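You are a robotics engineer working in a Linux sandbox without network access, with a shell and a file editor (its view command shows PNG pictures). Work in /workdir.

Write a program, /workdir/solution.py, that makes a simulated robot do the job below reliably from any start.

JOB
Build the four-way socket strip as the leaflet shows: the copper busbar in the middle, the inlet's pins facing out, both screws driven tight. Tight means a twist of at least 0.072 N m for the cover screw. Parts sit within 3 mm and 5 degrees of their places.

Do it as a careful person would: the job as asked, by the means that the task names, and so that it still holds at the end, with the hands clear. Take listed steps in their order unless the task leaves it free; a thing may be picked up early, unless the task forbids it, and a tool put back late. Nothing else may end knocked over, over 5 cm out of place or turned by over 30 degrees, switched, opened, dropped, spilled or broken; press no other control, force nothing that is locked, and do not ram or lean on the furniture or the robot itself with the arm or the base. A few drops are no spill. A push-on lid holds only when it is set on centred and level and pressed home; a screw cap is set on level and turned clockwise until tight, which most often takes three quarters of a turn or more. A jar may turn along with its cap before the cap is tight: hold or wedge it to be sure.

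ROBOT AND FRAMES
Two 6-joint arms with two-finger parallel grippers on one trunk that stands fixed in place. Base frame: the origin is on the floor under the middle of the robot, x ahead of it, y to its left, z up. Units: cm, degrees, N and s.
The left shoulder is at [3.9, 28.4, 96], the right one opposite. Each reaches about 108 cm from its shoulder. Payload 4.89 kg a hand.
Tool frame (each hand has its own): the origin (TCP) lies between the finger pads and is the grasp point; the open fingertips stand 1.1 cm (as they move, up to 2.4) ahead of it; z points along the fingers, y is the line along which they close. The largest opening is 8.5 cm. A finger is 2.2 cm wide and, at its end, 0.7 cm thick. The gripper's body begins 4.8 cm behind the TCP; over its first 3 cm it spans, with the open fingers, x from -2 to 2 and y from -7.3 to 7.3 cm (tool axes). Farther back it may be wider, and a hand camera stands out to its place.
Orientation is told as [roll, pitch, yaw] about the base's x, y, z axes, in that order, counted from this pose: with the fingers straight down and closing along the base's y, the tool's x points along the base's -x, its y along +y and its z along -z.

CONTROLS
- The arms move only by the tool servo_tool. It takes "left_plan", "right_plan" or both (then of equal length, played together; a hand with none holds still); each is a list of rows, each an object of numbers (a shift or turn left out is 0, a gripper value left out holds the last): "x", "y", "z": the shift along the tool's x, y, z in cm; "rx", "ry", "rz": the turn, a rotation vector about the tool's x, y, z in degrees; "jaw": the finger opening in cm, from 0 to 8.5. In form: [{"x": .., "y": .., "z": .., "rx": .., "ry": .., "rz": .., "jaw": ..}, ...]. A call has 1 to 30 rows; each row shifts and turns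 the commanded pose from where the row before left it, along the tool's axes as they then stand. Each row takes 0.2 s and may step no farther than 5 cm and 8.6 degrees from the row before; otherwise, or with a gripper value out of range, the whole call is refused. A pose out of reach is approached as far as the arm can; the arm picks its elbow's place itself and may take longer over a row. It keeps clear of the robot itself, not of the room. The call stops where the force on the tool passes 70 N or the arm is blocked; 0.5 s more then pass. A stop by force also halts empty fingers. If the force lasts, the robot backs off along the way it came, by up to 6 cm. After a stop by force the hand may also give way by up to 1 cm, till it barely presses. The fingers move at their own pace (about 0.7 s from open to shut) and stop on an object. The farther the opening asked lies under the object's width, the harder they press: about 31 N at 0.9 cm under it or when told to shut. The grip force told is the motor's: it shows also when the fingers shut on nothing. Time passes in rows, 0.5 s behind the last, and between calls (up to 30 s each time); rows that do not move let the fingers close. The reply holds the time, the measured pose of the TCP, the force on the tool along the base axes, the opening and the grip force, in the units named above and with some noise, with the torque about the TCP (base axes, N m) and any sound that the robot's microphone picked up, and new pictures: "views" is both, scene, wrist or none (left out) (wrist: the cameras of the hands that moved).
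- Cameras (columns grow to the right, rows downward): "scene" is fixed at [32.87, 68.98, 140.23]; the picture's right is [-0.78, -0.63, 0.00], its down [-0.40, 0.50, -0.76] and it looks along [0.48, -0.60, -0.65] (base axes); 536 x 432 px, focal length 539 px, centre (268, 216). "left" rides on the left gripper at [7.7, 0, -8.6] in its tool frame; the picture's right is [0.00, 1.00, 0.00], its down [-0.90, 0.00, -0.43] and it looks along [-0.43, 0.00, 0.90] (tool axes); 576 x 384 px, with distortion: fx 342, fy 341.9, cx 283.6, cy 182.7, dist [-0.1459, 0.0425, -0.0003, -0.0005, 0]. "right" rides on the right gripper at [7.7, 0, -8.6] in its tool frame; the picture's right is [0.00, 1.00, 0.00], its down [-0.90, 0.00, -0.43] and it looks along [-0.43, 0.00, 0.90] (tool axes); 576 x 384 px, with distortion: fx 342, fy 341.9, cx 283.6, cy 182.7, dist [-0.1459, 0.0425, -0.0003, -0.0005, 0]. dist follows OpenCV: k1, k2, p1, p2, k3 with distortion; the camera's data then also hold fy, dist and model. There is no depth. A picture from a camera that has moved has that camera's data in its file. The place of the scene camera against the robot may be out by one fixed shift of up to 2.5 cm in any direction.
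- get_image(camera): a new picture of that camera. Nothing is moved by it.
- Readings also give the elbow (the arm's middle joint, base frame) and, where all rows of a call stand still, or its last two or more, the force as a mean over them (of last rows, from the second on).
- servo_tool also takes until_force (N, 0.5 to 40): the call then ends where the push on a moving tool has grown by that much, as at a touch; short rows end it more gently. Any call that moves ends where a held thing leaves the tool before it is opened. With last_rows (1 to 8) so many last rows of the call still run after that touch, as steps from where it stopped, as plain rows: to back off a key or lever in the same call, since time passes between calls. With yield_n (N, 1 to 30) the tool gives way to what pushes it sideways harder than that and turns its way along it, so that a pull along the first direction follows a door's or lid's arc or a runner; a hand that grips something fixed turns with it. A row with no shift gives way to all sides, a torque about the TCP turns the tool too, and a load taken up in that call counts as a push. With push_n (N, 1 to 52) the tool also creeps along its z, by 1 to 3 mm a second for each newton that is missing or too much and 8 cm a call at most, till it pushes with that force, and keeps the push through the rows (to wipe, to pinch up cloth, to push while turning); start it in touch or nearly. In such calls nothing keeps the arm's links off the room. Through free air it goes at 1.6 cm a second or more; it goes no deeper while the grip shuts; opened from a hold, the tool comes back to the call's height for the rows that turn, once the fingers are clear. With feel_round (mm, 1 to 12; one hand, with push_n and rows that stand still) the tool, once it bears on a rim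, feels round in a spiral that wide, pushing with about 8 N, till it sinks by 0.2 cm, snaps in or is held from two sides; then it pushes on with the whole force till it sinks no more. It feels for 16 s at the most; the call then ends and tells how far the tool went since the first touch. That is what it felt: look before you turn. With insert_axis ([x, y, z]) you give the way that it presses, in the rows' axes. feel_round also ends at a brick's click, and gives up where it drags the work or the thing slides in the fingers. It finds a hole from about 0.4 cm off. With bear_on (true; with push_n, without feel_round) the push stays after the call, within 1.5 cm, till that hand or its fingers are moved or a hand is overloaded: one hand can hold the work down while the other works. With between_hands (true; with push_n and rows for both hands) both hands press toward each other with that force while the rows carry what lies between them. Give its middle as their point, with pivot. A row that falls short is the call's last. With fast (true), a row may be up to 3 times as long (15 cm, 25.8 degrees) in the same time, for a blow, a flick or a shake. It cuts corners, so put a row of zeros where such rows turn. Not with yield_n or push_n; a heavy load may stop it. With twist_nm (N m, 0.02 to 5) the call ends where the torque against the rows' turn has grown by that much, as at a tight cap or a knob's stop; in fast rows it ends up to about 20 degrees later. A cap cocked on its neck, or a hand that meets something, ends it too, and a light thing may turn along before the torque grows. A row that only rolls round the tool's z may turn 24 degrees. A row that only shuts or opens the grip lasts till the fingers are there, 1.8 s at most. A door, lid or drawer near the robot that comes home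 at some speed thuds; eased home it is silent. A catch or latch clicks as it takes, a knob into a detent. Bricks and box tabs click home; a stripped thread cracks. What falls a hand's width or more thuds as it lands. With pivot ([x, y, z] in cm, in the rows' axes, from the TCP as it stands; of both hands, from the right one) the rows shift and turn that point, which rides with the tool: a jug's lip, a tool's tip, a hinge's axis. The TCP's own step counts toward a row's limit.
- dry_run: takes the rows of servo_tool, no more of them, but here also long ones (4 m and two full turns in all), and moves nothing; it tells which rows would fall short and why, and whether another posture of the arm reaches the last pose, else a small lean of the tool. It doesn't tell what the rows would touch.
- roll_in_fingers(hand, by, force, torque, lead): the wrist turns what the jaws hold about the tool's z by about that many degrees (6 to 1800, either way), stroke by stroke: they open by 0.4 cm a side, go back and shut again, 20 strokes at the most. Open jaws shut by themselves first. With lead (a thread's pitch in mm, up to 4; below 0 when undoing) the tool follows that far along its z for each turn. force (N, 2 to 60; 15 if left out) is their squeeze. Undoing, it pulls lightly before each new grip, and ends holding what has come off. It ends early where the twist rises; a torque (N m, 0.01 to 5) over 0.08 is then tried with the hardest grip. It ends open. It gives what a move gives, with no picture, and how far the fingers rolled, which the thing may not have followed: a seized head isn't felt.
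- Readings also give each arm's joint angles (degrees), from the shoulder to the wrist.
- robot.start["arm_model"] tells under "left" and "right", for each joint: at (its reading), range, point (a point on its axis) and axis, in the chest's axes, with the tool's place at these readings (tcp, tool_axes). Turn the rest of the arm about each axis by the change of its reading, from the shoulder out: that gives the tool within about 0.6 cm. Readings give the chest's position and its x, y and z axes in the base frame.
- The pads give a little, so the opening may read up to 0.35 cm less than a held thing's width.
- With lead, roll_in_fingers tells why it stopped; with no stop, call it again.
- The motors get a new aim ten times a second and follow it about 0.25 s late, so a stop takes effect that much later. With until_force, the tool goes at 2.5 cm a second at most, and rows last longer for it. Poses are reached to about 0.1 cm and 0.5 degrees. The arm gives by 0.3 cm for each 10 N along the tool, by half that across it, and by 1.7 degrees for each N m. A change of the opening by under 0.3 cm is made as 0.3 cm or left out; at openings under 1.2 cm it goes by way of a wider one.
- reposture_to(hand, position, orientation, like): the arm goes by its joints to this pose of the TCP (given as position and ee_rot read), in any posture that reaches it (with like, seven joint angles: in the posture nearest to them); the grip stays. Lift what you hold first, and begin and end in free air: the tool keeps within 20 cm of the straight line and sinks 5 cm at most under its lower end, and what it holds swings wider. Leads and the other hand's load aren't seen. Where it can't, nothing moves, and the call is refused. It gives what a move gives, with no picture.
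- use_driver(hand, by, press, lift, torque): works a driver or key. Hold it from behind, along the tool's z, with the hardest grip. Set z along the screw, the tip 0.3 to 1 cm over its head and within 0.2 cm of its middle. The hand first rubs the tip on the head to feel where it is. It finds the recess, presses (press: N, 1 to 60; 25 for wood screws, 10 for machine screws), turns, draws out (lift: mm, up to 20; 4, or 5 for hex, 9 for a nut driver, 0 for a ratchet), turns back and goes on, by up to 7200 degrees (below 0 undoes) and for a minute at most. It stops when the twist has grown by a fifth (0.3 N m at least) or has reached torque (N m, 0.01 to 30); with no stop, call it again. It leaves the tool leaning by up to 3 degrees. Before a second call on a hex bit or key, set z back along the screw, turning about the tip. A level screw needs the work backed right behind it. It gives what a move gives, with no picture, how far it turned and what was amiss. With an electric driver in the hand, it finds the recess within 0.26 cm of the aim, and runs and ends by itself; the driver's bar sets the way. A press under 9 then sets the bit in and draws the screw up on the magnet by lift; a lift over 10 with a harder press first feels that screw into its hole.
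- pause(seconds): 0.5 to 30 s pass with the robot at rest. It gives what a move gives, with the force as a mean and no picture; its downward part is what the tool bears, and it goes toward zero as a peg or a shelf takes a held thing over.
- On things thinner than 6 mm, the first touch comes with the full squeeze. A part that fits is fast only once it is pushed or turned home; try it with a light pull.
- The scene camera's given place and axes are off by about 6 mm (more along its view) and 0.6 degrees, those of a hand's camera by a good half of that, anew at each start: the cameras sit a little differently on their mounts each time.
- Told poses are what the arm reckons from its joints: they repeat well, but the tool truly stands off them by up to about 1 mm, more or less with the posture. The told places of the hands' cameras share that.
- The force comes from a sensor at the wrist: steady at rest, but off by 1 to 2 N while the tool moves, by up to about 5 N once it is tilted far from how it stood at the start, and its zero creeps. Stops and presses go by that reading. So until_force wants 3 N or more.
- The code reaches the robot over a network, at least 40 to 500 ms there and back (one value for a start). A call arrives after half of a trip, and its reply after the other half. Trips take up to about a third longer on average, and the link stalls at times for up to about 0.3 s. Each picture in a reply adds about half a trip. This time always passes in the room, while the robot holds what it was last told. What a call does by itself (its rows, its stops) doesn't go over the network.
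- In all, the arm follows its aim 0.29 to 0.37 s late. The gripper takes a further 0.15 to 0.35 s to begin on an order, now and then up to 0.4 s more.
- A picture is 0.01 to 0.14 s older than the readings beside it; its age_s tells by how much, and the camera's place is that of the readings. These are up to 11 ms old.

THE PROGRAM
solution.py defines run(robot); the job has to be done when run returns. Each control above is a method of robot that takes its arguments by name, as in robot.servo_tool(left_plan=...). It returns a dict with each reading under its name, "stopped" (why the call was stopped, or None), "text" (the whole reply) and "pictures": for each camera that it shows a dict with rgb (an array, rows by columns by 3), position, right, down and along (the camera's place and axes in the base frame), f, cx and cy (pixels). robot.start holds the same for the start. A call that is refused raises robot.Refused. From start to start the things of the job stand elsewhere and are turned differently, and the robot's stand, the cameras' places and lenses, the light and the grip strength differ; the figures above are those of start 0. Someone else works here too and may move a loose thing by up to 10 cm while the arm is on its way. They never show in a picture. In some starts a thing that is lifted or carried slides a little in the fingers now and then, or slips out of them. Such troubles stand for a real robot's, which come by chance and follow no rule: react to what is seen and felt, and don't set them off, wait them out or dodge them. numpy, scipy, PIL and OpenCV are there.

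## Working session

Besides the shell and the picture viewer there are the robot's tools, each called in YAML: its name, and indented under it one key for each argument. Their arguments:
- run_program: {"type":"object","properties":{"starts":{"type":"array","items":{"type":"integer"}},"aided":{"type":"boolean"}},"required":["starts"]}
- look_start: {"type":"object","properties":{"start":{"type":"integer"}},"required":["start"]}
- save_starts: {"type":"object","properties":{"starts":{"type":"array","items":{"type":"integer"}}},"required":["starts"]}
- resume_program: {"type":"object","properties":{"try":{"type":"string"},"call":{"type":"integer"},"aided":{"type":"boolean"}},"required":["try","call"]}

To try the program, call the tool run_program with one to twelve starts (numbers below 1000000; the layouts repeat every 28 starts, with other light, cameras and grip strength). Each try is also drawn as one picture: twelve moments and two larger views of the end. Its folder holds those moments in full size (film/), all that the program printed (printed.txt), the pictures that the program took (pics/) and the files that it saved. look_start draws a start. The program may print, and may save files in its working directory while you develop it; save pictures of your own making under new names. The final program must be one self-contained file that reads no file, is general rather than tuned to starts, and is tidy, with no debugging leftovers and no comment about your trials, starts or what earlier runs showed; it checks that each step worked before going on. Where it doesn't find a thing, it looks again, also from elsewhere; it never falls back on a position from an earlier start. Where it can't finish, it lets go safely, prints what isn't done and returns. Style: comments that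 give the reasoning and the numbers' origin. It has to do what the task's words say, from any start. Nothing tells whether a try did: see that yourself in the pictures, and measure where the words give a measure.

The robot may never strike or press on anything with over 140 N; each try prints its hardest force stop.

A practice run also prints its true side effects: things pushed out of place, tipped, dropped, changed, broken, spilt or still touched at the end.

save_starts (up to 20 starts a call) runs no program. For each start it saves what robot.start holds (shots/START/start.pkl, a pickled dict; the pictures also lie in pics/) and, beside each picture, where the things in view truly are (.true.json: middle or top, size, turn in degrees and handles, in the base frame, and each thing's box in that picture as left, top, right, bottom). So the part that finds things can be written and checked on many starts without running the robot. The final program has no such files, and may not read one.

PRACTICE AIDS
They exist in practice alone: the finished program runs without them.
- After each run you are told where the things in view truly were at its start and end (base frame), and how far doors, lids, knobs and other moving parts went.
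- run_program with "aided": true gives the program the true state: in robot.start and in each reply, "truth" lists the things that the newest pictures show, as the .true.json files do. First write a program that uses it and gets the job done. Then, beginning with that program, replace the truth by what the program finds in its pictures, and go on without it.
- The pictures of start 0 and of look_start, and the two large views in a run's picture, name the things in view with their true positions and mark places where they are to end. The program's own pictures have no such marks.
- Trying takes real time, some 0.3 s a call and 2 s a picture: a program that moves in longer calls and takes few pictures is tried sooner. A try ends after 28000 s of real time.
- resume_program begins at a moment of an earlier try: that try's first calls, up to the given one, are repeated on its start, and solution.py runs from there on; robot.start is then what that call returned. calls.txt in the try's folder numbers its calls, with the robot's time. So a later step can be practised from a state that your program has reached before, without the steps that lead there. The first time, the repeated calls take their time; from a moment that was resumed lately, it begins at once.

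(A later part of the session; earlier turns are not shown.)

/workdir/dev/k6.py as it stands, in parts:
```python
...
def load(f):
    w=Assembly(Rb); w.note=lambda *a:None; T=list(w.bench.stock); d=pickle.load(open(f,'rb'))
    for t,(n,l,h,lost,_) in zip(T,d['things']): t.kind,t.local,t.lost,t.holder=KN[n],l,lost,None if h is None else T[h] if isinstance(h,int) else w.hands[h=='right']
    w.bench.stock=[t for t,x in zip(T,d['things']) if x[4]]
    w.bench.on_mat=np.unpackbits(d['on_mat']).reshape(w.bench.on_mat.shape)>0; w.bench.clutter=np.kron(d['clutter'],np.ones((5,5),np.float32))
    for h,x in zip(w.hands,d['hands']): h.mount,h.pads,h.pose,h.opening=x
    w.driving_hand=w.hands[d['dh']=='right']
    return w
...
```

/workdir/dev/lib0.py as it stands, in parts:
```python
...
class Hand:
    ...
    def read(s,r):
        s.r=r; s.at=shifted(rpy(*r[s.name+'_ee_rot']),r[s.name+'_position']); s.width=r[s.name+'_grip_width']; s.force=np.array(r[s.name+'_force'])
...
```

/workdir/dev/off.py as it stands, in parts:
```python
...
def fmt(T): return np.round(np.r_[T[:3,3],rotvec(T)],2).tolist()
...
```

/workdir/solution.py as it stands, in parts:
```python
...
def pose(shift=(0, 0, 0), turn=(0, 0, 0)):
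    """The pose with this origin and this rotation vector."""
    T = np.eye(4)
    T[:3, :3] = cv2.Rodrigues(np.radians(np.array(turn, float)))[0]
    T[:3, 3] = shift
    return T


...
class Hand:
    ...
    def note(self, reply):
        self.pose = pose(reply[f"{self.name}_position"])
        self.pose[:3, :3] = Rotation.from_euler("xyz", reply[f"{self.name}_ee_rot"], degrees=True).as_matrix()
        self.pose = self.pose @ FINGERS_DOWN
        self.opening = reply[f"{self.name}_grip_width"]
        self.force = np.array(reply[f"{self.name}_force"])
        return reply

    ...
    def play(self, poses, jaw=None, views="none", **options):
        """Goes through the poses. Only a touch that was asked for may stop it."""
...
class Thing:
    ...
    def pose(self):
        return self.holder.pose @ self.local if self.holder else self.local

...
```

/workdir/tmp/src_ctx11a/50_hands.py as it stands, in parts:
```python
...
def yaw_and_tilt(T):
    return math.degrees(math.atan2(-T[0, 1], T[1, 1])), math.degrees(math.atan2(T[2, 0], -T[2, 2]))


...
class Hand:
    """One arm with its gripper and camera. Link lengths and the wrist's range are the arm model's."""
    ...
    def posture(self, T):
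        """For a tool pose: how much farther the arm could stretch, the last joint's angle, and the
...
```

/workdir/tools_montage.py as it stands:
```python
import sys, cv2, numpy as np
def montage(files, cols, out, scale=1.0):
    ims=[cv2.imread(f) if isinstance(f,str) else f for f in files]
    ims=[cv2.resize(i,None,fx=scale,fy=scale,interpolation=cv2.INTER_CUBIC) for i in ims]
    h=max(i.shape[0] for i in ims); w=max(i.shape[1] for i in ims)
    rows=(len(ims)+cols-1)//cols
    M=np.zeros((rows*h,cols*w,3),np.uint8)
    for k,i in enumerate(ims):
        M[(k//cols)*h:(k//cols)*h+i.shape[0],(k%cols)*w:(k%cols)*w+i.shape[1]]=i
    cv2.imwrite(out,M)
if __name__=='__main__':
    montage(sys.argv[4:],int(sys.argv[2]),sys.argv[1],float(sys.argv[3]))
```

run_program:
  starts: [36,38,39,42,47,54,55,56,62,73,76,81]

```text
start 36: the program ran to its end; ended at 2222 s after 717 calls; force stops 0; side effects: none; picture: runs/051_start36/film.png
truly, at the start (base frame, cm): strip base middle [74.2, -0.3, 75.7], turned -54.0 degrees; brass busbar middle [64.8, 30.3, 74.8], turned 72.0 degrees; copper busbar middle [76.6, 49.1, 74.8], turned -158.0 degrees; brass busbar middle [75.6, 33.9, 75.2], turned -88.0 degrees; socket insert middle [101.6, 36.0, 75.1], turned -136.0 degrees; safety shutter middle [66.1, -31.6, 74.5], turned -35.0 degrees; socket insert middle [88.9, 24.8, 75.1], turned 79.0 degrees; safety shutter middle [85.0, -22.8, 74.5], turned 145.0 degrees; socket insert middle [90.0, 43.3, 75.1], turned 109.0 degrees; safety shutter middle [71.0, -43.5, 74.5], turned -31.0 degrees; socket insert middle [76.2, 18.2, 75.1], turned 101.0 degrees; safety shutter middle [65.3, -18.1, 74.5], turned -89.0 degrees; power inlet middle [76.7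, -20.7, 75.2], turned 79.0 degrees; overload cutout middle [87.4, -37.3, 75.8], turned -70.0 degrees; surge block middle [77.8, -29.3, 75.1], turned 5.0 degrees; rocker unit middle [70.4, -25.5, 75.9], turned 103.0 degrees
truly, at the end (base frame, cm): strip base middle [74.1, -0.5, 75.7], turned -54.0 degrees; safety shutter middle [73.0, 1.0, 76.9], turned -54.0 degrees; safety shutter middle [75.6, -2.6, 76.9], turned 126.0 degrees; overload cutout middle [65.9, 8.6, 76.2], turned -55.0 degrees; rocker unit middle [68.7, 7.0, 76.3], turned 126.0 degrees; pilot lens middle [69.1, 3.5, 76.2], turned 152.0 degrees; strip cover middle [74.1, -0.5, 76.2], turned -54.0 degrees; cover screw middle [70.5, 4.5, 76.9], turned -75.0 degrees
end 2221.9 717 168

start 38: the program ran to its end; ended at 2361 s after 753 calls; force stops 0; side effects: none; picture: runs/051_start38/film.png
truly, at the start (base frame, cm): strip base middle [69.9, -11.6, 75.7], turned 89.0 degrees; brass busbar middle [66.2, 16.8, 75.2], turned -105.0 degrees; copper busbar middle [91.2, 22.2, 74.8], turned 91.0 degrees; brass busbar middle [69.7, 15.9, 75.2], turned -105.0 degrees; socket insert middle [83.3, 28.2, 75.1], turned 97.0 degrees; safety shutter middle [82.5, -32.3, 74.5], turned -27.0 degrees; socket insert middle [90.9, 8.5, 75.1], turned -73.0 degrees; safety shutter middle [67.5, -47.4, 74.5], turned -122.0 degrees; socket insert middle [103.9, 26.3, 75.1], turned -66.0 degrees; safety shutter middle [75.0, -48.5, 74.5], turned 172.0 degrees; socket insert middle [83.2, 1.1, 75.1], turned 169.0 degrees; safety shutter middle [67.2, -33.2, 74.5], turned -62.0 degrees; power inlet middle [82.3, -19.0, 75.2], turned 90.0 degrees; overload cutout middle [75.7, -33.2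, 75.8], turned 53.0 degrees; surge block middle [86.7, -32.0, 75.1], turned 81.0 degrees; rocker unit middle [82.8, -39.8, 75.9], turned 46.0 degrees
truly, at the end (base frame, cm): strip base middle [69.3, -11.3, 75.7], turned 90.0 degrees; safety shutter middle [69.3, -8.8, 76.9], turned -89.0 degrees; safety shutter middle [69.3, -13.1, 76.9], turned 91.0 degrees; power inlet middle [69.3, -26.3, 75.6], turned 90.0 degrees; rocker unit middle [69.3, -20.6, 76.3], turned 90.0 degrees; pilot lens middle [71.1, -17.6, 76.2], turned -59.0 degrees; strip cover middle [69.3, -11.4, 76.2], turned 90.0 degrees; cover screw middle [69.3, 3.4, 76.9], turned 87.0 degrees; cover screw middle [69.3, -17.5, 76.9], turned 87.0 degrees
end 2360.9 753 176

start 39: the program ran to its end; ended at 867 s after 317 calls; force stops 0; side effects: none; picture: runs/051_start39/film.png
truly, at the start (base frame, cm): strip base middle [75.3, -7.5, 75.7], turned -91.0 degrees; brass busbar middle [60.6, 18.8, 74.8], turned 81.0 degrees; copper busbar middle [75.5, 31.5, 74.8], turned -92.0 degrees; brass busbar middle [70.1, 21.5, 75.2], turned -84.0 degrees; socket insert middle [82.3, 46.8, 75.1], turned 103.0 degrees; safety shutter middle [60.2, 4.0, 74.5], turned 125.0 degrees; socket insert middle [80.2, 14.5, 75.1], turned 99.0 degrees; safety shutter middle [64.0, -52.7, 74.5], turned -169.0 degrees; socket insert middle [83.8, 33.2, 75.1], turned -1.0 degrees; safety shutter middle [106.8, -24.7, 74.5], turned -162.0 degrees; socket insert middle [66.8, 1.1, 75.1], turned -29.0 degrees; safety shutter middle [73.3, -31.8, 74.5], turned -117.0 degrees; power inlet middle [62.9, -16.6, 75.2], turned 168.0 degrees; overload cutout middle [59.8, -34.9, 75.8], turned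 124.0 degrees; surge block middle [80.6, -40.3, 75.1], turned 170.0 degrees; rocker unit middle [65.5, -42.5, 75.9], turned 142.0 degrees
truly, at the end (base frame, cm): strip base middle [75.3, -7.5, 75.7], turned -91.0 degrees; brass busbar middle [76.6, -12.3, 75.2], turned 89.0 degrees; copper busbar middle [75.2, -12.3, 75.2], turned -90.0 degrees; brass busbar middle [73.9, -12.3, 75.2], turned -91.0 degrees; socket insert middle [75.3, -5.7, 75.5], turned 90.0 degrees; safety shutter middle [60.2, 4.0, 74.5], turned 125.0 degrees; socket insert middle [75.2, -10.1, 75.5], turned 89.0 degrees; safety shutter middle [64.0, -52.7, 74.5], turned -169.0 degrees; socket insert middle [75.2, -14.5, 75.5], turned -90.0 degrees; safety shutter middle [112.9, -25.6, 74.5], turned -170.0 degrees; socket insert middle [75.2, -18.9, 75.5], turned -90.0 degrees; safety shutter middle [73.3, -31.8, 74.5], turned -117.0 degrees; power inlet middle [62.9, -16.6, 75.2], turned 168.0 degrees; overload cutout middle [59.8, -34.9, 75.8], turned 124.0 degrees; surge block middle [80.6, -40.3, 75.1], turned 170.0 degrees; rocker unit middle [65.5, -42.5, 75.9], turned 142.0 degrees
Giving up, since no hand can take the shutter where it lies. Not done: fitting the shutter, fitting the shutter, fitting the shutter, fitting the shutter, fitting the surge block, fitting the cutout, fitting the pilot lens, fitting the inlet, fitting the rocker, fitting the cover, setting a screw in, setting a screw in, driving a screw, driving a screw, putting the screwdriver back.
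end 867.2 317 105

start 42: the program ran to its end; ended at 2528 s after 689 calls; force stops 0; side effects: none; picture: runs/051_start42/film.png
truly, at the start (base frame, cm): strip base middle [75.8, -7.0, 75.7], turned -90.0 degrees; brass busbar middle [67.1, 27.9, 75.2], turned -91.0 degrees; copper busbar middle [92.0, 24.7, 74.8], turned 70.0 degrees; brass busbar middle [70.7, 27.8, 75.2], turned -91.0 degrees; socket insert middle [74.4, 14.5, 75.1], turned -99.0 degrees; safety shutter middle [75.6, -27.6, 74.5], turned -89.0 degrees; socket insert middle [61.0, 27.3, 75.1], turned 152.0 degrees; safety shutter middle [69.0, -17.9, 74.5], turned 34.0 degrees; socket insert middle [77.4, 42.0, 75.1], turned -47.0 degrees; safety shutter middle [61.8, -20.6, 74.5], turned 68.0 degrees; socket insert middle [62.4, -3.4, 75.1], turned -37.0 degrees; safety shutter middle [68.6, -36.0, 74.5], turned -66.0 degrees; power inlet middle [64.2, -11.0, 75.2], turned 93.0 degrees; overload cutout middle [74.2, -40.2, 75.8], turned 51.0 degrees; surge block middle [60.5, -26.2, 75.1], turned 70.0 degrees; rocker unit middle [84.4, -43.8, 75.9], turned 37.0 degrees
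truly, at the end (base frame, cm): strip base middle [75.6, -7.1, 75.7], turned -90.0 degrees; socket insert middle [75.6, -18.5, 75.5], turned -90.0 degrees; safety shutter middle [75.6, -18.4, 76.9], turned -90.0 degrees; socket insert middle [75.6, -9.7, 75.5], turned 90.0 degrees; safety shutter middle [75.6, -9.6, 76.9], turned 90.0 degrees; socket insert middle [75.6, -5.3, 75.5], turned -90.0 degrees; safety shutter middle [75.7, -14.0, 76.9], turned 90.0 degrees; socket insert middle [75.6, -14.1, 75.5], turned -90.0 degrees; safety shutter middle [75.6, -5.3, 76.9], turned -90.0 degrees; power inlet middle [75.6, 7.9, 75.6], turned -90.0 degrees; overload cutout middle [74.2, 5.1, 76.2], turned 90.0 degrees; surge block middle [76.9, 5.1, 75.5], turned 90.0 degrees; rocker unit middle [75.6, 2.1, 76.3], turned 90.0 degrees; pilot lens middle [73.8, -0.9, 76.2], turned 39.0 degrees; strip cover middle [75.6, -7.1, 76.2], turned -90.0 degrees; cover screw middle [75.6, -0.9, 76.9], turned -74.0 degrees
end 2528.2 689 156

start 47: the program ran to its end; ended at 2119 s after 676 calls; force stops 0; side effects: none; picture: runs/051_start47/film.png
truly, at the start (base frame, cm): strip base middle [73.7, -10.0, 75.7], turned -83.0 degrees; brass busbar middle [61.0, 31.1, 74.8], turned 71.0 degrees; copper busbar middle [61.2, -0.9, 74.8], turned -99.0 degrees; brass busbar middle [68.6, 22.2, 75.2], turned -93.0 degrees; socket insert middle [85.8, 40.2, 75.1], turned 97.0 degrees; safety shutter middle [60.8, -18.0, 74.5], turned 103.0 degrees; socket insert middle [80.2, 20.4, 75.1], turned -47.0 degrees; safety shutter middle [58.6, -31.3, 74.5], turned 63.0 degrees; socket insert middle [95.8, 19.5, 75.1], turned -87.0 degrees; safety shutter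 middle [84.3, -47.6, 74.5], turned 34.0 degrees; socket insert middle [87.0, 29.1, 75.1], turned 155.0 degrees; safety shutter middle [67.2, -33.1, 74.5], turned -73.0 degrees; power inlet middle [64.7, -27.7, 75.2], turned -172.0 degrees; overload cutout middle [76.2, -45.7, 75.8], turned 62.0 degrees; surge block middle [63.4, -12.3, 75.1], turned 36.0 degrees; rocker unit middle [78.5, -32.4, 75.9], turned 52.0 degrees
truly, at the end (base frame, cm): strip base middle [73.6, -10.1, 75.7], turned -83.0 degrees; safety shutter middle [74.9, -21.3, 76.9], turned 97.0 degrees; safety shutter middle [74.4, -17.0, 76.9], turned 97.0 degrees; safety shutter middle [73.9, -12.6, 76.9], turned 97.0 degrees; safety shutter middle [73.4, -8.3, 76.9], turned -83.0 degrees; overload cutout middle [70.8, 1.9, 76.2], turned 97.0 degrees; rocker unit middle [72.5, -0.9, 76.3], turned 97.0 degrees; pilot lens middle [71.1, -4.1, 76.2], turned -83.0 degrees; strip cover middle [73.6, -10.1, 76.2], turned -83.0 degrees; cover screw middle [72.9, -3.9, 76.9], turned -131.0 degrees; cover screw middle [75.3, -24.7, 76.9], turned -113.0 degrees
end 2119.0 676 152

start 54: the program ran to its end; ended at 850 s after 315 calls; force stops 0; side effects: none; picture: runs/051_start54/film.png
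truly, at the start (base frame, cm): strip base middle [82.6, -6.9, 75.7], turned 87.0 degrees; brass busbar middle [63.3, 28.8, 74.8], turned 87.0 degrees; copper busbar middle [76.4, 22.3, 75.2], turned -87.0 degrees; brass busbar middle [89.0, 17.1, 74.8], turned 173.0 degrees; socket insert middle [89.2, 39.0, 75.1], turned -40.0 degrees; safety shutter middle [70.5, -21.3, 74.5], turned -67.0 degrees; socket insert middle [72.1, -8.0, 75.1], turned 22.0 degrees; safety shutter middle [78.8, -30.4, 74.5], turned -115.0 degrees; socket insert middle [68.7, 40.6, 75.1], turned -137.0 degrees; safety shutter middle [107.0, -30.9, 74.5], turned -67.0 degrees; socket insert middle [93.1, 26.8, 75.1], turned -2.0 degrees; safety shutter middle [65.6, -36.2, 74.5], turned -66.0 degrees; power inlet middle [72.9, -41.1, 75.2], turned -114.0 degrees; overload cutout middle [74.3, -54.0, 75.8], turned 178.0 degrees; surge block middle [66.2, 0.2, 75.1], turned 37.0 degrees; rocker unit middle [74.3, -15.0, 75.9], turned 92.0 degrees
truly, at the end (base frame, cm): strip base middle [82.6, -6.9, 75.7], turned 87.0 degrees; brass busbar middle [84.2, -2.1, 75.2], turned 87.0 degrees; copper busbar middle [82.9, -2.1, 75.2], turned -93.0 degrees; brass busbar middle [81.5, -2.0, 75.2], turned 87.0 degrees; socket insert middle [82.5, -8.6, 75.5], turned -93.0 degrees; safety shutter middle [70.5, -21.3, 74.5], turned -67.0 degrees; socket insert middle [83.2, 4.6, 75.5], turned 86.0 degrees; safety shutter middle [78.8, -30.4, 74.5], turned -115.0 degrees; socket insert middle [83.0, 0.2, 75.5], turned -94.0 degrees; safety shutter middle [114.1, -30.2, 74.5], turned -62.0 degrees; socket insert middle [82.7, -4.3, 75.5], turned -94.0 degrees; safety shutter middle [65.6, -36.2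, 74.5], turned -66.0 degrees; power inlet middle [72.9, -41.1, 75.2], turned -114.0 degrees; overload cutout middle [74.3, -54.0, 75.8], turned 178.0 degrees; surge block middle [66.2, 0.2, 75.1], turned 37.0 degrees; rocker unit middle [74.3, -15.0, 75.9], turned 92.0 degrees
Giving up, since no hand can take the shutter where it lies. Not done: fitting the shutter, fitting the shutter, fitting the shutter, fitting the shutter, fitting the surge block, fitting the cutout, fitting the pilot lens, fitting the inlet, fitting the rocker, fitting the cover, setting a screw in, setting a screw in, driving a screw, driving a screw, putting the screwdriver back.
end 849.9 315 103

start 55: the program ran to its end; ended at 2079 s after 634 calls; force stops 0; side effects: none; picture: runs/051_start55/film.png
truly, at the start (base frame, cm): strip base middle [77.3, -13.1, 75.7], turned 86.0 degrees; brass busbar middle [65.5, 22.3, 74.8], turned -99.0 degrees; copper busbar middle [78.4, 8.6, 74.8], turned -1.0 degrees; brass busbar middle [70.1, 5.9, 74.8], turned -1.0 degrees; socket insert middle [90.2, 20.7, 75.1], turned 136.0 degrees; safety shutter middle [105.6, -30.7, 74.5], turned -72.0 degrees; socket insert middle [69.6, -4.1, 75.1], turned 7.0 degrees; safety shutter middle [105.4, -38.8, 74.5], turned 179.0 degrees; socket insert middle [89.9, 32.0, 75.1], turned 129.0 degrees; safety shutter middle [70.4, -45.6, 74.5], turned -139.0 degrees; socket insert middle [93.3, 11.6, 75.1], turned -15.0 degrees; safety shutter middle [66.9, -32.5, 74.5], turned -73.0 degrees; power inlet middle [86.8, -46.4, 75.2], turned -140.0 degrees; overload cutout middle [69.1, -57.5, 75.8], turned -129.0 degrees; surge block middle [70.6, 1.6, 75.1], turned -173.0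 degrees; rocker unit middle [64.8, -26.1, 75.9], turned -116.0 degrees
truly, at the end (base frame, cm): strip base middle [77.2, -13.1, 75.7], turned 85.0 degrees; brass busbar middle [79.0, -8.4, 75.2], turned -95.0 degrees; copper busbar middle [77.6, -8.3, 75.2], turned -95.0 degrees; brass busbar middle [76.3, -8.2, 75.2], turned -95.0 degrees; socket insert middle [77.8, -6.1, 75.5], turned 86.0 degrees; socket insert middle [77.5, -10.5, 75.5], turned 85.0 degrees; socket insert middle [77.1, -14.9, 75.5], turned 85.0 degrees; socket insert middle [78.2, -1.7, 75.5], turned -95.0 degrees; surge block middle [74.9, -25.1, 75.5], turned 85.0 degrees; rocker unit middle [76.5, -22.2, 76.3], turned -94.0 degrees; strip cover middle [77.2, -13.0, 76.2], turned 85.0 degrees; cover screw middle [78.4, 1.6, 76.9], turned 81.0 degrees
end 2079.1 634 151

start 56: the program ran to its end; ended at 2250 s after 652 calls; force stops 0; side effects: none; picture: runs/051_start56/film.png
truly, at the start (base frame, cm): strip base middle [76.9, 6.6, 75.7], turned -95.0 degrees; brass busbar middle [64.5, 37.6, 75.2], turned -92.0 degrees; copper busbar middle [85.8, 28.8, 74.8], turned 176.0 degrees; brass busbar middle [68.1, 37.6, 75.2], turned -92.0 degrees; socket insert middle [80.8, 46.0, 75.1], turned 136.0 degrees; safety shutter middle [67.9, -41.9, 74.5], turned -32.0 degrees; socket insert middle [84.9, 36.0, 75.1], turned 180.0 degrees; safety shutter middle [62.6, 7.9, 74.5], turned -84.0 degrees; socket insert middle [68.8, 16.4, 75.1], turned 10.0 degrees; safety shutter middle [105.0, -25.4, 74.5], turned -93.0 degrees; socket insert middle [94.5, 35.2, 75.1], turned -29.0 degrees; safety shutter middle [76.5, -22.0, 74.5], turned -64.0 degrees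; power inlet middle [69.5, -35.9, 75.2], turned -32.0 degrees; overload cutout middle [81.6, -24.0, 75.8], turned 178.0 degrees; surge block middle [62.7, -6.9, 75.1], turned 127.0 degrees; rocker unit middle [61.2, -27.6, 75.9], turned -62.0 degrees
truly, at the end (base frame, cm): strip base middle [68.8, -3.9, 75.7], turned -107.0 degrees; safety shutter middle [65.4, -14.8, 76.9], turned -107.0 degrees; safety shutter middle [66.7, -10.6, 76.9], turned -107.0 degrees; strip cover middle [68.8, -4.0, 76.2], turned -107.0 degrees; cover screw middle [64.5, -18.0, 76.9], turned 18.0 degrees; cross screwdriver middle [79.2, -38.9, 81.9], turned 113.0 degrees
end 2249.4 652 156

start 62: the program ran to its end; ended at 2254 s after 752 calls; force stops 0; side effects: none; picture: runs/051_start62/film.png
truly, at the start (base frame, cm): strip base middle [81.4, -1.5, 75.7], turned -92.0 degrees; brass busbar middle [65.4, 24.2, 75.2], turned -80.0 degrees; copper busbar middle [91.7, 44.7, 74.8], turned 75.0 degrees; brass busbar middle [68.9, 24.8, 75.2], turned -80.0 degrees; socket insert middle [89.0, 20.2, 75.1], turned -159.0 degrees; safety shutter middle [70.8, -32.3, 74.5], turned 112.0 degrees; socket insert middle [83.7, 43.1, 75.1], turned -57.0 degrees; safety shutter middle [69.9, -20.4, 74.5], turned -89.0 degrees; socket insert middle [66.0, 8.1, 75.1], turned 61.0 degrees; safety shutter middle [73.9, 10.8, 74.5], turned 57.0 degrees; socket insert middle [92.4, 28.0, 75.1], turned -100.0 degrees; safety shutter middle [81.5, -21.9, 74.5], turned -78.0 degrees; power inlet middle [69.4, -37.5, 75.2], turned -18.0 degrees; overload cutout middle [87.7, -2.9, 75.8], turned 79.0 degrees; surge block middle [85.9, -22.2, 75.1], turned 39.0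 degrees; rocker unit middle [70.5, -25.8, 75.9], turned -165.0 degrees
truly, at the end (base frame, cm): strip base middle [81.3, -1.6, 75.7], turned -92.0 degrees; socket insert middle [80.9, -13.0, 75.5], turned -92.0 degrees; safety shutter middle [81.2, 0.2, 76.9], turned 88.0 degrees; socket insert middle [81.3, 0.2, 75.5], turned -92.0 degrees; safety shutter middle [80.9, -13.0, 76.9], turned -92.0 degrees; socket insert middle [81.0, -8.6, 75.5], turned 88.0 degrees; safety shutter middle [81.0, -8.6, 76.9], turned 89.0 degrees; socket insert middle [81.2, -4.2, 75.5], turned -92.0 degrees; safety shutter middle [81.1, -4.2, 76.9], turned -92.0 degrees; power inlet middle [81.7, 13.4, 75.6], turned -92.0 degrees; overload cutout middle [80.3, 10.6, 76.2], turned 88.0 degrees; surge block middle [82.9, 10.5, 75.5], turned 88.0 degrees; rocker unit middle [81.5, 7.5, 76.3], turned -92.0 degrees; pilot lens middle [79.7, 4.6, 76.2], turned -146.0 degrees; strip cover middle [81.3, -1.7, 76.2], turned -92.0 degrees; cover screw middle [81.4, 4.6, 76.9], turned -137.0 degrees
end 2254.4 752 174

start 73: the program ran to its end; ended at 1988 s after 652 calls; force stops 0; side effects: none; picture: runs/051_start73/film.png
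truly, at the start (base frame, cm): strip base middle [84.3, -14.9, 75.7], turned -90.0 degrees; brass busbar middle [74.2, 13.9, 75.2], turned -99.0 degrees; copper busbar middle [108.0, 19.9, 74.8], turned -77.0 degrees; brass busbar middle [77.7, 13.4, 75.2], turned -99.0 degrees; socket insert middle [65.2, 10.6, 75.1], turned -176.0 degrees; safety shutter middle [68.6, -40.5, 74.5], turned 63.0 degrees; socket insert middle [93.1, 7.8, 75.1], turned -8.0 degrees; safety shutter middle [69.1, -24.4, 74.5], turned -136.0 degrees; socket insert middle [68.7, 28.4, 75.1], turned 37.0 degrees; safety shutter middle [84.8, -37.7, 74.5], turned -132.0 degrees; socket insert middle [70.6, -0.8, 75.1], turned 129.0 degrees; safety shutter middle [75.8, -47.9, 74.5], turned -110.0 degrees; power inlet middle [76.9, -39.8, 75.2], turned 44.0 degrees; overload cutout middle [85.8, -45.2, 75.8], turned 97.0 degrees; surge block middle [73.7, -17.4, 75.1], turned -2.0 degrees; rocker unit middle [99.4, -34.8, 75.9], turned 108.0 degrees
truly, at the end (base frame, cm): strip base middle [84.2, -15.0, 75.7], turned -90.0 degrees; socket insert middle [84.2, -21.9, 75.5], turned -90.0 degrees; rocker unit middle [84.2, -5.8, 76.3], turned 90.0 degrees; strip cover middle [84.2, -15.0, 76.2], turned -90.0 degrees; cover screw middle [84.1, -29.7, 76.9], turned -85.0 degrees
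end 1987.7 652 155

start 76: the program ran to its end; ended at 2471 s after 783 calls; force stops 0; side effects: none; picture: runs/051_start76/film.png
truly, at the start (base frame, cm): strip base middle [87.0, 2.8, 75.7], turned 86.0 degrees; brass busbar middle [75.5, 34.3, 75.2], turned -95.0 degrees; copper busbar middle [82.7, 33.7, 75.2], turned -95.0 degrees; brass busbar middle [79.1, 34.0, 75.2], turned -95.0 degrees; socket insert middle [70.9, 8.5, 75.1], turned -155.0 degrees; safety shutter middle [71.6, -34.6, 74.5], turned 175.0 degrees; socket insert middle [106.1, 20.2, 75.1], turned 160.0 degrees; safety shutter middle [77.5, -45.6, 74.5], turned -49.0 degrees; socket insert middle [78.1, 9.4, 75.1], turned -92.0 degrees; safety shutter middle [72.5, -6.7, 74.5], turned -154.0 degrees; socket insert middle [91.9, 42.2, 75.1], turned -177.0 degrees; safety shutter middle [81.3, -31.6, 74.5], turned -61.0 degrees; power inlet middle [76.6, -37.1, 75.2], turned -93.0 degrees; overload cutout middle [71.9, -17.5, 75.8], turned -123.0 degrees; surge block middle [79.0, -6.4, 75.1], turned -3.0 degrees; rocker unit middle [75.7, 2.0, 75.9], turned -79.0 degrees
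truly, at the end (base frame, cm): strip base middle [73.7, -6.9, 75.7], turned 87.0 degrees; safety shutter middle [74.2, 4.5, 76.9], turned -93.0 degrees; safety shutter middle [73.7, -4.2, 76.9], turned -93.0 degrees; safety shutter middle [73.5, -8.7, 76.9], turned -93.0 degrees; safety shutter middle [74.0, 0.2, 76.9], turned -93.0 degrees; power inlet middle [72.9, -21.8, 75.6], turned 87.0 degrees; rocker unit middle [73.2, -16.0, 76.3], turned -93.0 degrees; strip cover middle [73.7, -6.9, 76.2], turned 87.0 degrees; cover screw middle [74.4, 7.8, 76.9], turned -166.0 degrees; cover screw middle [73.3, -13.1, 76.9], turned 52.0 degrees
end 2470.5 783 176

start 81: the program ran to its end; ended at 521 s after 218 calls; force stops 0; side effects: none; picture: runs/051_start81/film.png
truly, at the start (base frame, cm): strip base middle [76.8, -6.2, 75.7], turned -90.0 degrees; brass busbar middle [61.4, 28.2, 74.8], turned -89.0 degrees; copper busbar middle [85.7, 13.7, 74.8], turned -9.0 degrees; brass busbar middle [68.8, 24.0, 75.2], turned -90.0 degrees; socket insert middle [77.9, 35.9, 75.1], turned 83.0 degrees; safety shutter middle [67.9, 1.7, 74.5], turned 168.0 degrees; socket insert middle [66.8, 9.4, 75.1], turned 111.0 degrees; safety shutter middle [69.4, -12.6, 74.5], turned -103.0 degrees; socket insert middle [97.4, 38.3, 75.1], turned 29.0 degrees; safety shutter middle [65.0, -25.7, 74.5], turned -6.0 degrees; socket insert middle [93.1, 19.2, 75.1], turned 179.0 degrees; safety shutter middle [67.7, -34.3, 74.5], turned -115.0 degrees; power inlet middle [71.1, -29.3, 75.2], turned 20.0 degrees; overload cutout middle [58.4, -23.7, 75.8], turned -146.0 degrees; surge block middle [78.6, -27.2, 75.1], turned -175.0 degrees; rocker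 unit middle [69.3, -18.4, 75.9], turned 124.0 degrees
truly, at the end (base frame, cm): strip base middle [76.8, -6.2, 75.7], turned -90.0 degrees; brass busbar middle [61.4, 28.2, 74.8], turned -89.0 degrees; copper busbar middle [85.7, 13.7, 74.8], turned -9.0 degrees; brass busbar middle [68.8, 24.0, 75.2], turned -90.0 degrees; socket insert middle [77.9, 35.9, 75.1], turned 83.0 degrees; safety shutter middle [67.9, 1.7, 74.5], turned 168.0 degrees; socket insert middle [66.8, 9.4, 75.1], turned 111.0 degrees; safety shutter middle [69.4, -12.6, 74.5], turned -103.0 degrees; socket insert middle [97.4, 38.3, 75.1], turned 29.0 degrees; safety shutter middle [65.0, -25.7, 74.5], turned -6.0 degrees; socket insert middle [93.1, 19.2, 75.1], turned 179.0 degrees; safety shutter middle [67.7, -34.3, 74.5], turned -115.0 degrees; power inlet middle [71.1, -29.3, 75.2], turned 20.0 degrees; overload cutout middle [58.4, -23.7, 75.8], turned -146.0 degrees; surge block middle [78.6, -27.2, 75.1], turned -175.0 degrees; rocker unit middle [69.3, -18.4, 75.9], turned 124.0 degrees
Giving up, since the screwdriver is nowhere to be seen. Not done: finding the parts, fitting the brass busbar, fitting the brass busbar, fitting the copper busbar, fitting the insert, fitting the insert, fitting the insert, fitting the insert, fitting the shutter, fitting the shutter, fitting the shutter, fitting the shutter, fitting the surge block, fitting the cutout, fitting the pilot lens, fitting the inlet, fitting the rocker, fitting the cover, setting a screw in, setting a screw in, driving a screw, driving a screw, putting the screwdriver back.
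end 521.1 218 98
```

```bash
cd /workdir; for s in 39 54; do echo == $s; awk '/=== step 8/{p=1} p' runs/051_start$s/log.txt | cut -c1-170 | head -14; done; echo == 81; cut -c1-170 runs/051_start81/log.txt | head -20
```

```text
== 39
601s c221 p62 === step 8
601s c221 p62 plan shutter None
601s c221 p62 move shutter right tool[-0.61, -0.0, 2.79] open 5.0 goal[66.7, -3.5, 76.8] yt[-120.0, 35.0] False
615s c224 p63 confirm shutter 0.93 [0.06 0.05 -0.00 | -0.0 -0.0 0.6] 0.93 0.93
622s c228 p63 gripped shutter 0.00 3.00 [0.09 -0.02 0.02 | 0.2 -0.5 0.2]
625s c229 p63 SETBACK the shutter is not in the jaws as it should be
642s c237 p66 looked for shutter 0.42 ('0.76', '[112.89 -25.74 74.00 | 0.0 -0.0 9.6]') []
642s c237 p66 plan shutter None
642s c237 p66 SETBACK no hand can take the shutter where it lies
660s c243 p69 looked for shutter 0.42 ('0.68', '[112.89 -25.71 74.00 | 0.0 0.0 -168.4]') []
660s c243 p69 plan shutter None
660s c243 p69 SETBACK no hand can take the shutter where it lies
677s c249 p72 looked for shutter 0.42 ('0.68', '[112.91 -25.70 74.00 | 0.0 -0.0 11.9]') []
677s c249 p72 plan shutter None
== 54
587s c220 p62 === step 8
587s c220 p62 plan shutter None
587s c220 p62 move shutter right tool[-0.67, -1.17, 2.74] open 6.6 goal[72.6, -7.1, 76.7] yt[-0.0, -42.0] False
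600s c222 p62    >> the right forearm leant on something, up to 16 N
601s c223 p62    >> the right forearm leant on something, up to 19 N
601s c223 p63 confirm shutter 0.62 [-0.05 0.00 -0.00 | 0.0 0.0 -0.3] 0.62 0.62
603s c224 p63    >> the right forearm leant on something, up to 76 N
603s c224 p63    >> hardest press of base, trunk or arm so far: 74 N
603s c224 p63    >> stopped in row 3 (right hand): the arm was blocked (forearm on something outside); the commanded pose is now the measured one
603s c224 p63 SETBACK stopped in row 3 (right hand): the arm was blocked (forearm on something outside); the commanded pose is now the measured one
605s c225 p63    >> the right forearm leant on something, up to 14 N
605s c225 p63    >> hardest press of base, trunk or arm so far: 74 N
605s c225 p63 plan shutter None
605s c225 p63 move shutter right tool[-1.49, -0.86, 2.72] open 5.5 goal[72.5, -6.2, 76.7] yt[150.0, 42.0] False
== 81
87s c30 p14 calibrated right 0.91 [7.66 0.30 -8.07 | -20.4 -20.0 88.6] [76.81 -6.21 74.00 | 0.0 0.0 -90.5]
118s c43 p20 calibrated left 0.91 [7.54 -0.08 -8.06 | -19.9 -19.9 88.2] [76.83 -6.22 74.00 | -0.0 -0.0 -90.3]
118s c43 p20 missing ['screwdriver']
255s c96 p44 SETBACK the screwdriver is nowhere to be seen
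274s c102 p47 looked for screwdriver 0.42 True ['screwdriver']
385s c156 p71 SETBACK the screwdriver is nowhere to be seen
404s c162 p74 looked for screwdriver 0.42 True ['screwdriver']
514s c216 p98 SETBACK the screwdriver is nowhere to be seen
```

```bash
cd /workdir && for d in runs/051_*; do echo $d; grep -E "SETBACK|on thread" $d/log.txt | cut -c1-120 | uniq -f3 | head -12; done
```

```text
runs/051_start36
1279s c487 p127 SETBACK the cover does not sit as it should
1580s c595 p148 on thread 0.06 [1.0, 2.8, 1.3]
1736s c655 p157 on thread 0.06 [0.7, 1.9, 1.0]
runs/051_start38
169s c51 p21 SETBACK stopped in row 10 (left hand): the held thing left the tool; the commanded pose is now the measured
806s c284 p81 SETBACK stopped in row 10 (right hand): the held thing left the tool; the commanded pose is now the measur
974s c352 p98 SETBACK stopped in row 8 (right hand): the held thing left the tool; the commanded pose is now the measure
1586s c586 p155 on thread 0.08 [0.7, -0.6, 0.9]
1776s c661 p163 on thread 0.02 [0.2, -0.2, 1.7]
runs/051_start39
625s c229 p63 SETBACK the shutter is not in the jaws as it should be
642s c237 p66 SETBACK no hand can take the shutter where it lies
runs/051_start42
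651s c205 p57 SETBACK the fingers met something on the way to the insert
1644s c545 p136 on thread 0.07 [-0.3, -0.7, 0.0]
1778s c592 p143 on thread 0.05 [-0.1, 0.1, 0.3]
runs/051_start47
1344s c507 p131 on thread 0.05 [1.8, -0.2, 1.3]
1509s c576 p138 on thread 0.06 [-0.9, -0.8, -0.7]
runs/051_start54
603s c224 p63 SETBACK stopped in row 3 (right hand): the arm was blocked (forearm on something outside); the commanded p
623s c232 p64 SETBACK the shutter is not in the jaws as it should be
645s c241 p67 SETBACK no hand can take the shutter where it lies
runs/051_start55
1338s c499 p131 on thread 0.09 [0.1, -0.8, 1.3]
1462s c545 p137 on thread -0.04 [1.0, 0.3, 0.7]
runs/051_start56
1212s c426 p112 SETBACK the rocker is no longer where it was
1536s c531 p137 on thread 0.05 [0.2, 0.7, 0.9]
1648s c573 p144 on thread 0.00 [-0.3, 0.1, 1.5]
runs/051_start62
658s c248 p69 SETBACK the shutter is not in the jaws as it should be
1298s c502 p131 SETBACK the cover does not sit as it should
1488s c570 p147 SETBACK the screw is not in the jaws as it should be
1622s c625 p154 on thread -0.01 [-0.7, -0.2, 1.5]
1719s c664 p161 on thread 0.11 [-0.5, 0.1, 0.8]
runs/051_start73
452s c161 p46 SETBACK the fingers met something on the way to the insert
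1439s c558 p138 on thread 0.05 [-0.9, 1.2, 1.0]
1510s c586 p144 on thread 0.03 [0.1, 1.5, 2.0]
runs/051_start76
801s c301 p82 SETBACK stopped in row 7 (right hand): the held thing left the tool; the commanded pose is now the measure
1478s c567 p139 on thread 0.09 [-0.4, -0.5, 2.0]
1579s c601 p145 SETBACK stopped in row 6 (left hand): the held thing left the tool; the commanded pose is now the measur
1656s c631 p151 on thread -0.03 [0.6, -0.4, 2.9]
1730s c658 p156 SETBACK stopped in row 13 (right hand): the held thing left the tool; the commanded pose is now the meas
runs/051_start81
255s c96 p44 SETBACK the screwdriver is nowhere to be seen
```

```bash
cd /workdir && awk '{c=substr($2,2)+0} c>=225 && c<=242' runs/051_start54/log.txt | cut -c1-170; ls runs/051_start54/film; grep -h "leant\|hardest" runs/0[45]*/log.txt | wc -l; grep -l "leant" runs/*/log.txt; python3 - <<'EOF'
exec(open('/workdir/dev/off.py').read())
import inspect
d=pickle.load(open('/workdir/runs/051_start54/v063.pkl','rb')); print(fmt(d['pose']), yaw_and_tilt(d['pose']))
for n,T,h in d['things']:
    if T[1,3]<-15: print(n, fmt(T))
h=Hand(type('R',(),{'start':_st}),'right'); print(h.posture(d['pose']))
EOF
sed -n 30,60p dev/off.py; cat dev/see.py
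```

```text
605s c225 p63    >> the right forearm leant on something, up to 14 N
605s c225 p63    >> hardest press of base, trunk or arm so far: 74 N
605s c225 p63 plan shutter None
605s c225 p63 move shutter right tool[-1.49, -0.86, 2.72] open 5.5 goal[72.5, -6.2, 76.7] yt[150.0, 42.0] False
613s c226 p63    >> hardest press of base, trunk or arm so far: 74 N
614s c227 p63    >> hardest press of base, trunk or arm so far: 74 N
614s c227 p64 confirm shutter 0.88 [0.05 0.10 -0.00 | -0.0 -0.0 0.4] 0.88 0.87
615s c228 p64    >> hardest press of base, trunk or arm so far: 74 N
617s c229 p64    >> hardest press of base, trunk or arm so far: 74 N
619s c230 p64    >> hardest press of base, trunk or arm so far: 74 N
621s c231 p64    >> hardest press of base, trunk or arm so far: 74 N
621s c231 p64 gripped shutter 0.00 3.00 [-0.05 0.03 0.01 | -0.1 -0.2 -0.0]
623s c232 p64    >> hardest press of base, trunk or arm so far: 74 N
623s c232 p64 SETBACK the shutter is not in the jaws as it should be
625s c233 p64    >> hardest press of base, trunk or arm so far: 74 N
626s c234 p64    >> hardest press of base, trunk or arm so far: 74 N
629s c235 p64    >> hardest press of base, trunk or arm so far: 74 N
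630s c236 p64    >> hardest press of base, trunk or arm so far: 74 N
635s c237 p65    >> hardest press of base, trunk or arm so far: 74 N
636s c238 p65    >> hardest press of base, trunk or arm so far: 74 N
643s c239 p66    >> hardest press of base, trunk or arm so far: 74 N
644s c240 p66    >> hardest press of base, trunk or arm so far: 74 N
645s c241 p66    >> hardest press of base, trunk or arm so far: 74 N
645s c241 p67 looked for shutter 0.42 ('0.69', '[114.08 -30.28 74.00 | -0.0 -0.0 117.6]') []
645s c241 p67 plan shutter None
645s c241 p67 SETBACK no hand can take the shutter where it lies
651s c242 p67    >> hardest press of base, trunk or arm so far: 74 N
00_0s.png
01_26s.png
02_83s.png
03_109s.png
04_167s.png
05_212s.png
06_283s.png
07_354s.png
08_443s.png
09_554s.png
10_726s.png
11_850s.png
96
runs/051_start54/log.txt
[105.65, -30.9, 84.08, 8.15, 137.61, -3.35] (-6.834344417311724, -42.20017370035374)
screwdriver's block [81.32, -42.83, 74.0, 0.0, 0.0, 93.65]
screw block [92.85, -33.1, 74.0, 0.0, -0.0, 89.41]
screwdriver [81.35, -42.8, 74.4, 0.0, 0.0, 124.89]
shutter [106.88, -31.05, 74.0, -0.0, -0.0, -66.91]
shutter [65.54, -36.22, 74.0, -0.0, 0.0, -66.45]
shutter [78.68, -30.45, 74.0, -0.0, 0.0, 65.31]
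shutter [70.43, -21.33, 74.0, -0.0, 0.0, -67.69]
rocker [74.31, -15.06, 74.0, 0.0, 0.0, 91.88]
inlet [72.8, -40.96, 74.0, -0.0, -0.0, -99.24]
cutout [74.13, -54.01, 74.0, -0.0, -0.0, -2.56]
pilot lens [75.87, -21.88, 74.0, 0.0, 0.0, 26.31]
screw [84.69, -33.2, 74.2, -57.97, 69.31, 63.98]
screw [101.16, -20.34, 74.2, 92.83, 41.94, -102.45]
(np.float64(5.66366342090997), 4.811484202447025, array([[ 89.52, -28.92, 102.01],
       [ 82.08, -28.89,  95.32],
       [ 82.03, -42.29,  95.32]]))
def rv(run,n):
    d=pickle.load(open(glob.glob(f'/workdir/runs/{run}/v{n:03d}.pkl')[0],'rb')); pic=d['pic']; pic['rgb']=cv2.imdecode(pic['rgb'],1)
    H=FH(d['hand'],None,d['opening'])
    if 'pose' in d: H.pose,H.mount=d['pose'],d['mount']
    else: off=d.get('offset',np.eye(4)); H.pose=told_camera(pic)@inverse(d['mount'])@off; H.mount=inverse(off)@d['mount']@d['err']
    v=View(pic,H); T=[(n,T,h) for n,T,h in d['things'] if n!='strip']+[(n,T@pose((0,0,z)),h) for k,T,h in d['things'] if k=='strip' for n,z in (('base',0),('cover',.7))]
    v.things=[(KN[n],T) for n,T,h in T]; v.held=[v.things[i] for i,t in enumerate(T) if t[2]]
    return v
def zoom(v,p,items,half=60,scale=3,gamma=.6):
    u=(v.pixels(np.array(p,float))+.5)*scale-.5
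    return cv2.getRectSubPix(draw(v,items,scale,gamma),(2*half*scale,2*half*scale),(float(u[0]),float(u[1])))
def run_views(run,ns,cal=None):
    """views of a run with the mounts as they were after calibration"""
    st=pickle.load(open(sorted(glob.glob(f'/workdir/runs/{run}/state*.pkl'))[0],'rb')); vs=[rv(run,n) for n in ns]
    for v in vs: v.hand.mount=st['hands'][v.hand.name=='right'][0]
    return vs
def why(v,S,T,oth,half=80,scale=3,at=None):
    """overlay: red = edge not found, blue = paint wrong, green = fine"""
    e=Edges(v,S,T,oth); pts,rate,miss,sure=e.match(T,2); found=sure/(1+(miss/np.maximum(.9,.045*length(rate)))**4)
    im=draw(v,[],scale,.8)
    for u,f,p,o in zip(v.pixels(pts),found,e.painted,e.outline): cv2.circle(im,tuple(int(a) for a in (u+.5)*scale),1,(0,0,255) if f<.5 else (255,0,0) if o and p<.5 else (0,255,0),-1)
    u=(v.pixels(apply(T,S.middle if at is None else at))+.5)*scale
    return cv2.getRectSubPix(im,(2*half*scale,2*half*scale),(float(u[0]),float(u[1])))
exec(open('/workdir/dev/off.py').read())
# usage: see.py half scale name run:n ...   (crop round the thing of that name nearest to the picture's middle; name '-' = whole picture; 'x,y,z' = point; prefix ! = no overlay)
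half,scale,name=int(sys.argv[1]),int(sys.argv[2]),sys.argv[3]; ims=[]; bare=name[0]=='!'; name=name.lstrip('!')
for a in sys.argv[4:]:
    r,n=a.split(':'); v=rv(r,int(n)); items=[] if bare else v.things
    if name=='-': im=draw(v,items,scale)
    else:
        p=eval(name) if ',' in name else min((apply(T,k.middle) for k,T in v.things if k.name.startswith(name)),key=lambda p:length(v.pixels(p)-(288,192)))
        im=zoom(v,p,items,half,scale,.6)
    cv2.putText(im,a[4:],(3,14),0,.45,(255,255,0),1); ims.append(im)
W=max(1,min(len(ims),1500//ims[0].shape[1]))
while len(ims)%W: ims.append(ims[0]*0)
cv2.imwrite('/workdir/tmp/a.png',np.vstack([np.hstack(ims[i:i+W]) for i in range(0,len(ims),W)]))
```

View /workdir/runs/051_start54/film.png

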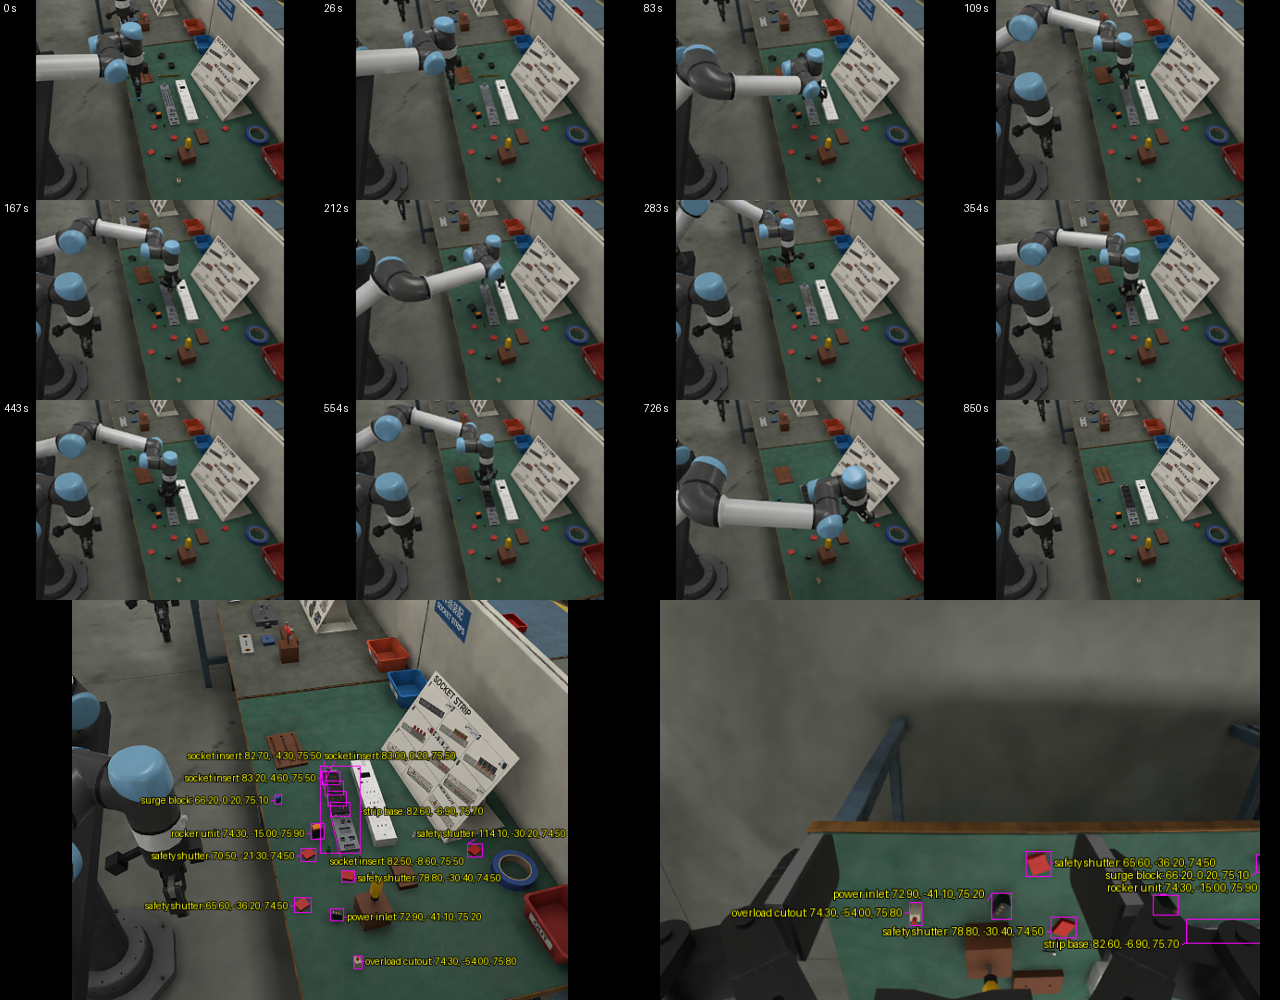

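```bash
cd /workdir && cat > dev/e20.py <<'EOF'

import pickle
def run(robot):
    st = robot.start; robot.start = pickle.load(open('/workdir/shots/0/start.pkl', 'rb'))
    h = Hand(robot, 'right'); h.note(st)
    def show(tag, r):
        t = [t for t in r['truth'] if t['name'] == 'safety shutter' and t['centre'][0] > 100]
        print(tag, np.round(h.pose[:3, 3], 2), np.round(yaw_and_tilt(h.pose)), h.opening, r['right_force'], [(x['centre'], x.get('tilt'), x.get('yaw')) for x in t], (r['stopped'] or '')[:20], *[l for l in r['text'].split('\n') if 'heard' in l], flush=True)
    show('look', h.play([h.pose], views='wrist'))
    for w in (3.6, 3.1, 2.6, 0):
        show(f'jaw {w}', h.play([h.pose], jaw=w, views='wrist'))
EOF
cat src/*.py dev/e20.py > solution.py; sed -n '222,230p' runs/051_start39/calls.txt; grep -n "def search" -A75 src/40_views.py | head -120
```

```text
222 609.6 s servo_tool
223 614.3 s servo_tool
224 615.2 s servo_tool
225 616.6 s servo_tool
226 618.9 s servo_tool
227 621.0 s servo_tool
228 622.5 s servo_tool
229 624.6 s servo_tool
230 626.9 s servo_tool
345:def search(kind, rests, views, area, floor, others, count, spread=ON_BENCH):
346-    """Fits of that kind at its `count` likeliest places for each way to lie, as (quality, pose).
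347-
348-    Unless it is sought on the bench only, just the things of its own colour are masked.
349-    """
350-    masked = [(other, T) for other, T in others if spread is ON_BENCH or set(other.paints) & set(kind.paints)]
351-    fits = []
352-    for rest in rests:
353-        patch = apply(rest, kind.patch)[:, :2]
354-        size, rest = np.ptp(patch, axis=0), shifted(rest, np.r_[-(patch.min(0) + patch.max(0)) / 2, 0])
355-        period = kind.period if abs(rest[2, 2]) > 0.9 else 360
356-        step = 180 if size.max() > 1.7 * size.min() else 45
357-        for place in likely_places(kind, rest, size, views, area, floor, masked, count):
358-            near = sorted((view for view in views if view.shows(apply(place, [0.5 * UP]), others)[0]),
359-                          key=lambda view: length(view.camera[:3, 3] - place[:3, 3]))[:3]
360-            for yaw in range(0, period, step):
361-                T, quality = fit(kind, place @ flat(0, 0, 0, yaw) @ rest, near, spread, others, doubt=0.8)
362-                if kind.name in (BASE.name, COVER.name) and quality:  # they are sought before the cameras agree
363-                    quality = np.mean([fit(kind, T, [view], ON_BENCH, others, 0.5)[1] for view in near])
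364-                if kind is SCREW and spread is ON_BENCH:  # the edges of the leaflet and of labels look like one
365-                    quality *= np.interp(mat_around(T @ inverse(rest), size, near, [*others, (kind, T)]), (0.5, 0.85), (0.2, 1))
366-                fits.append((quality * judge(kind, T, near, others), T))
367-    return fits
```

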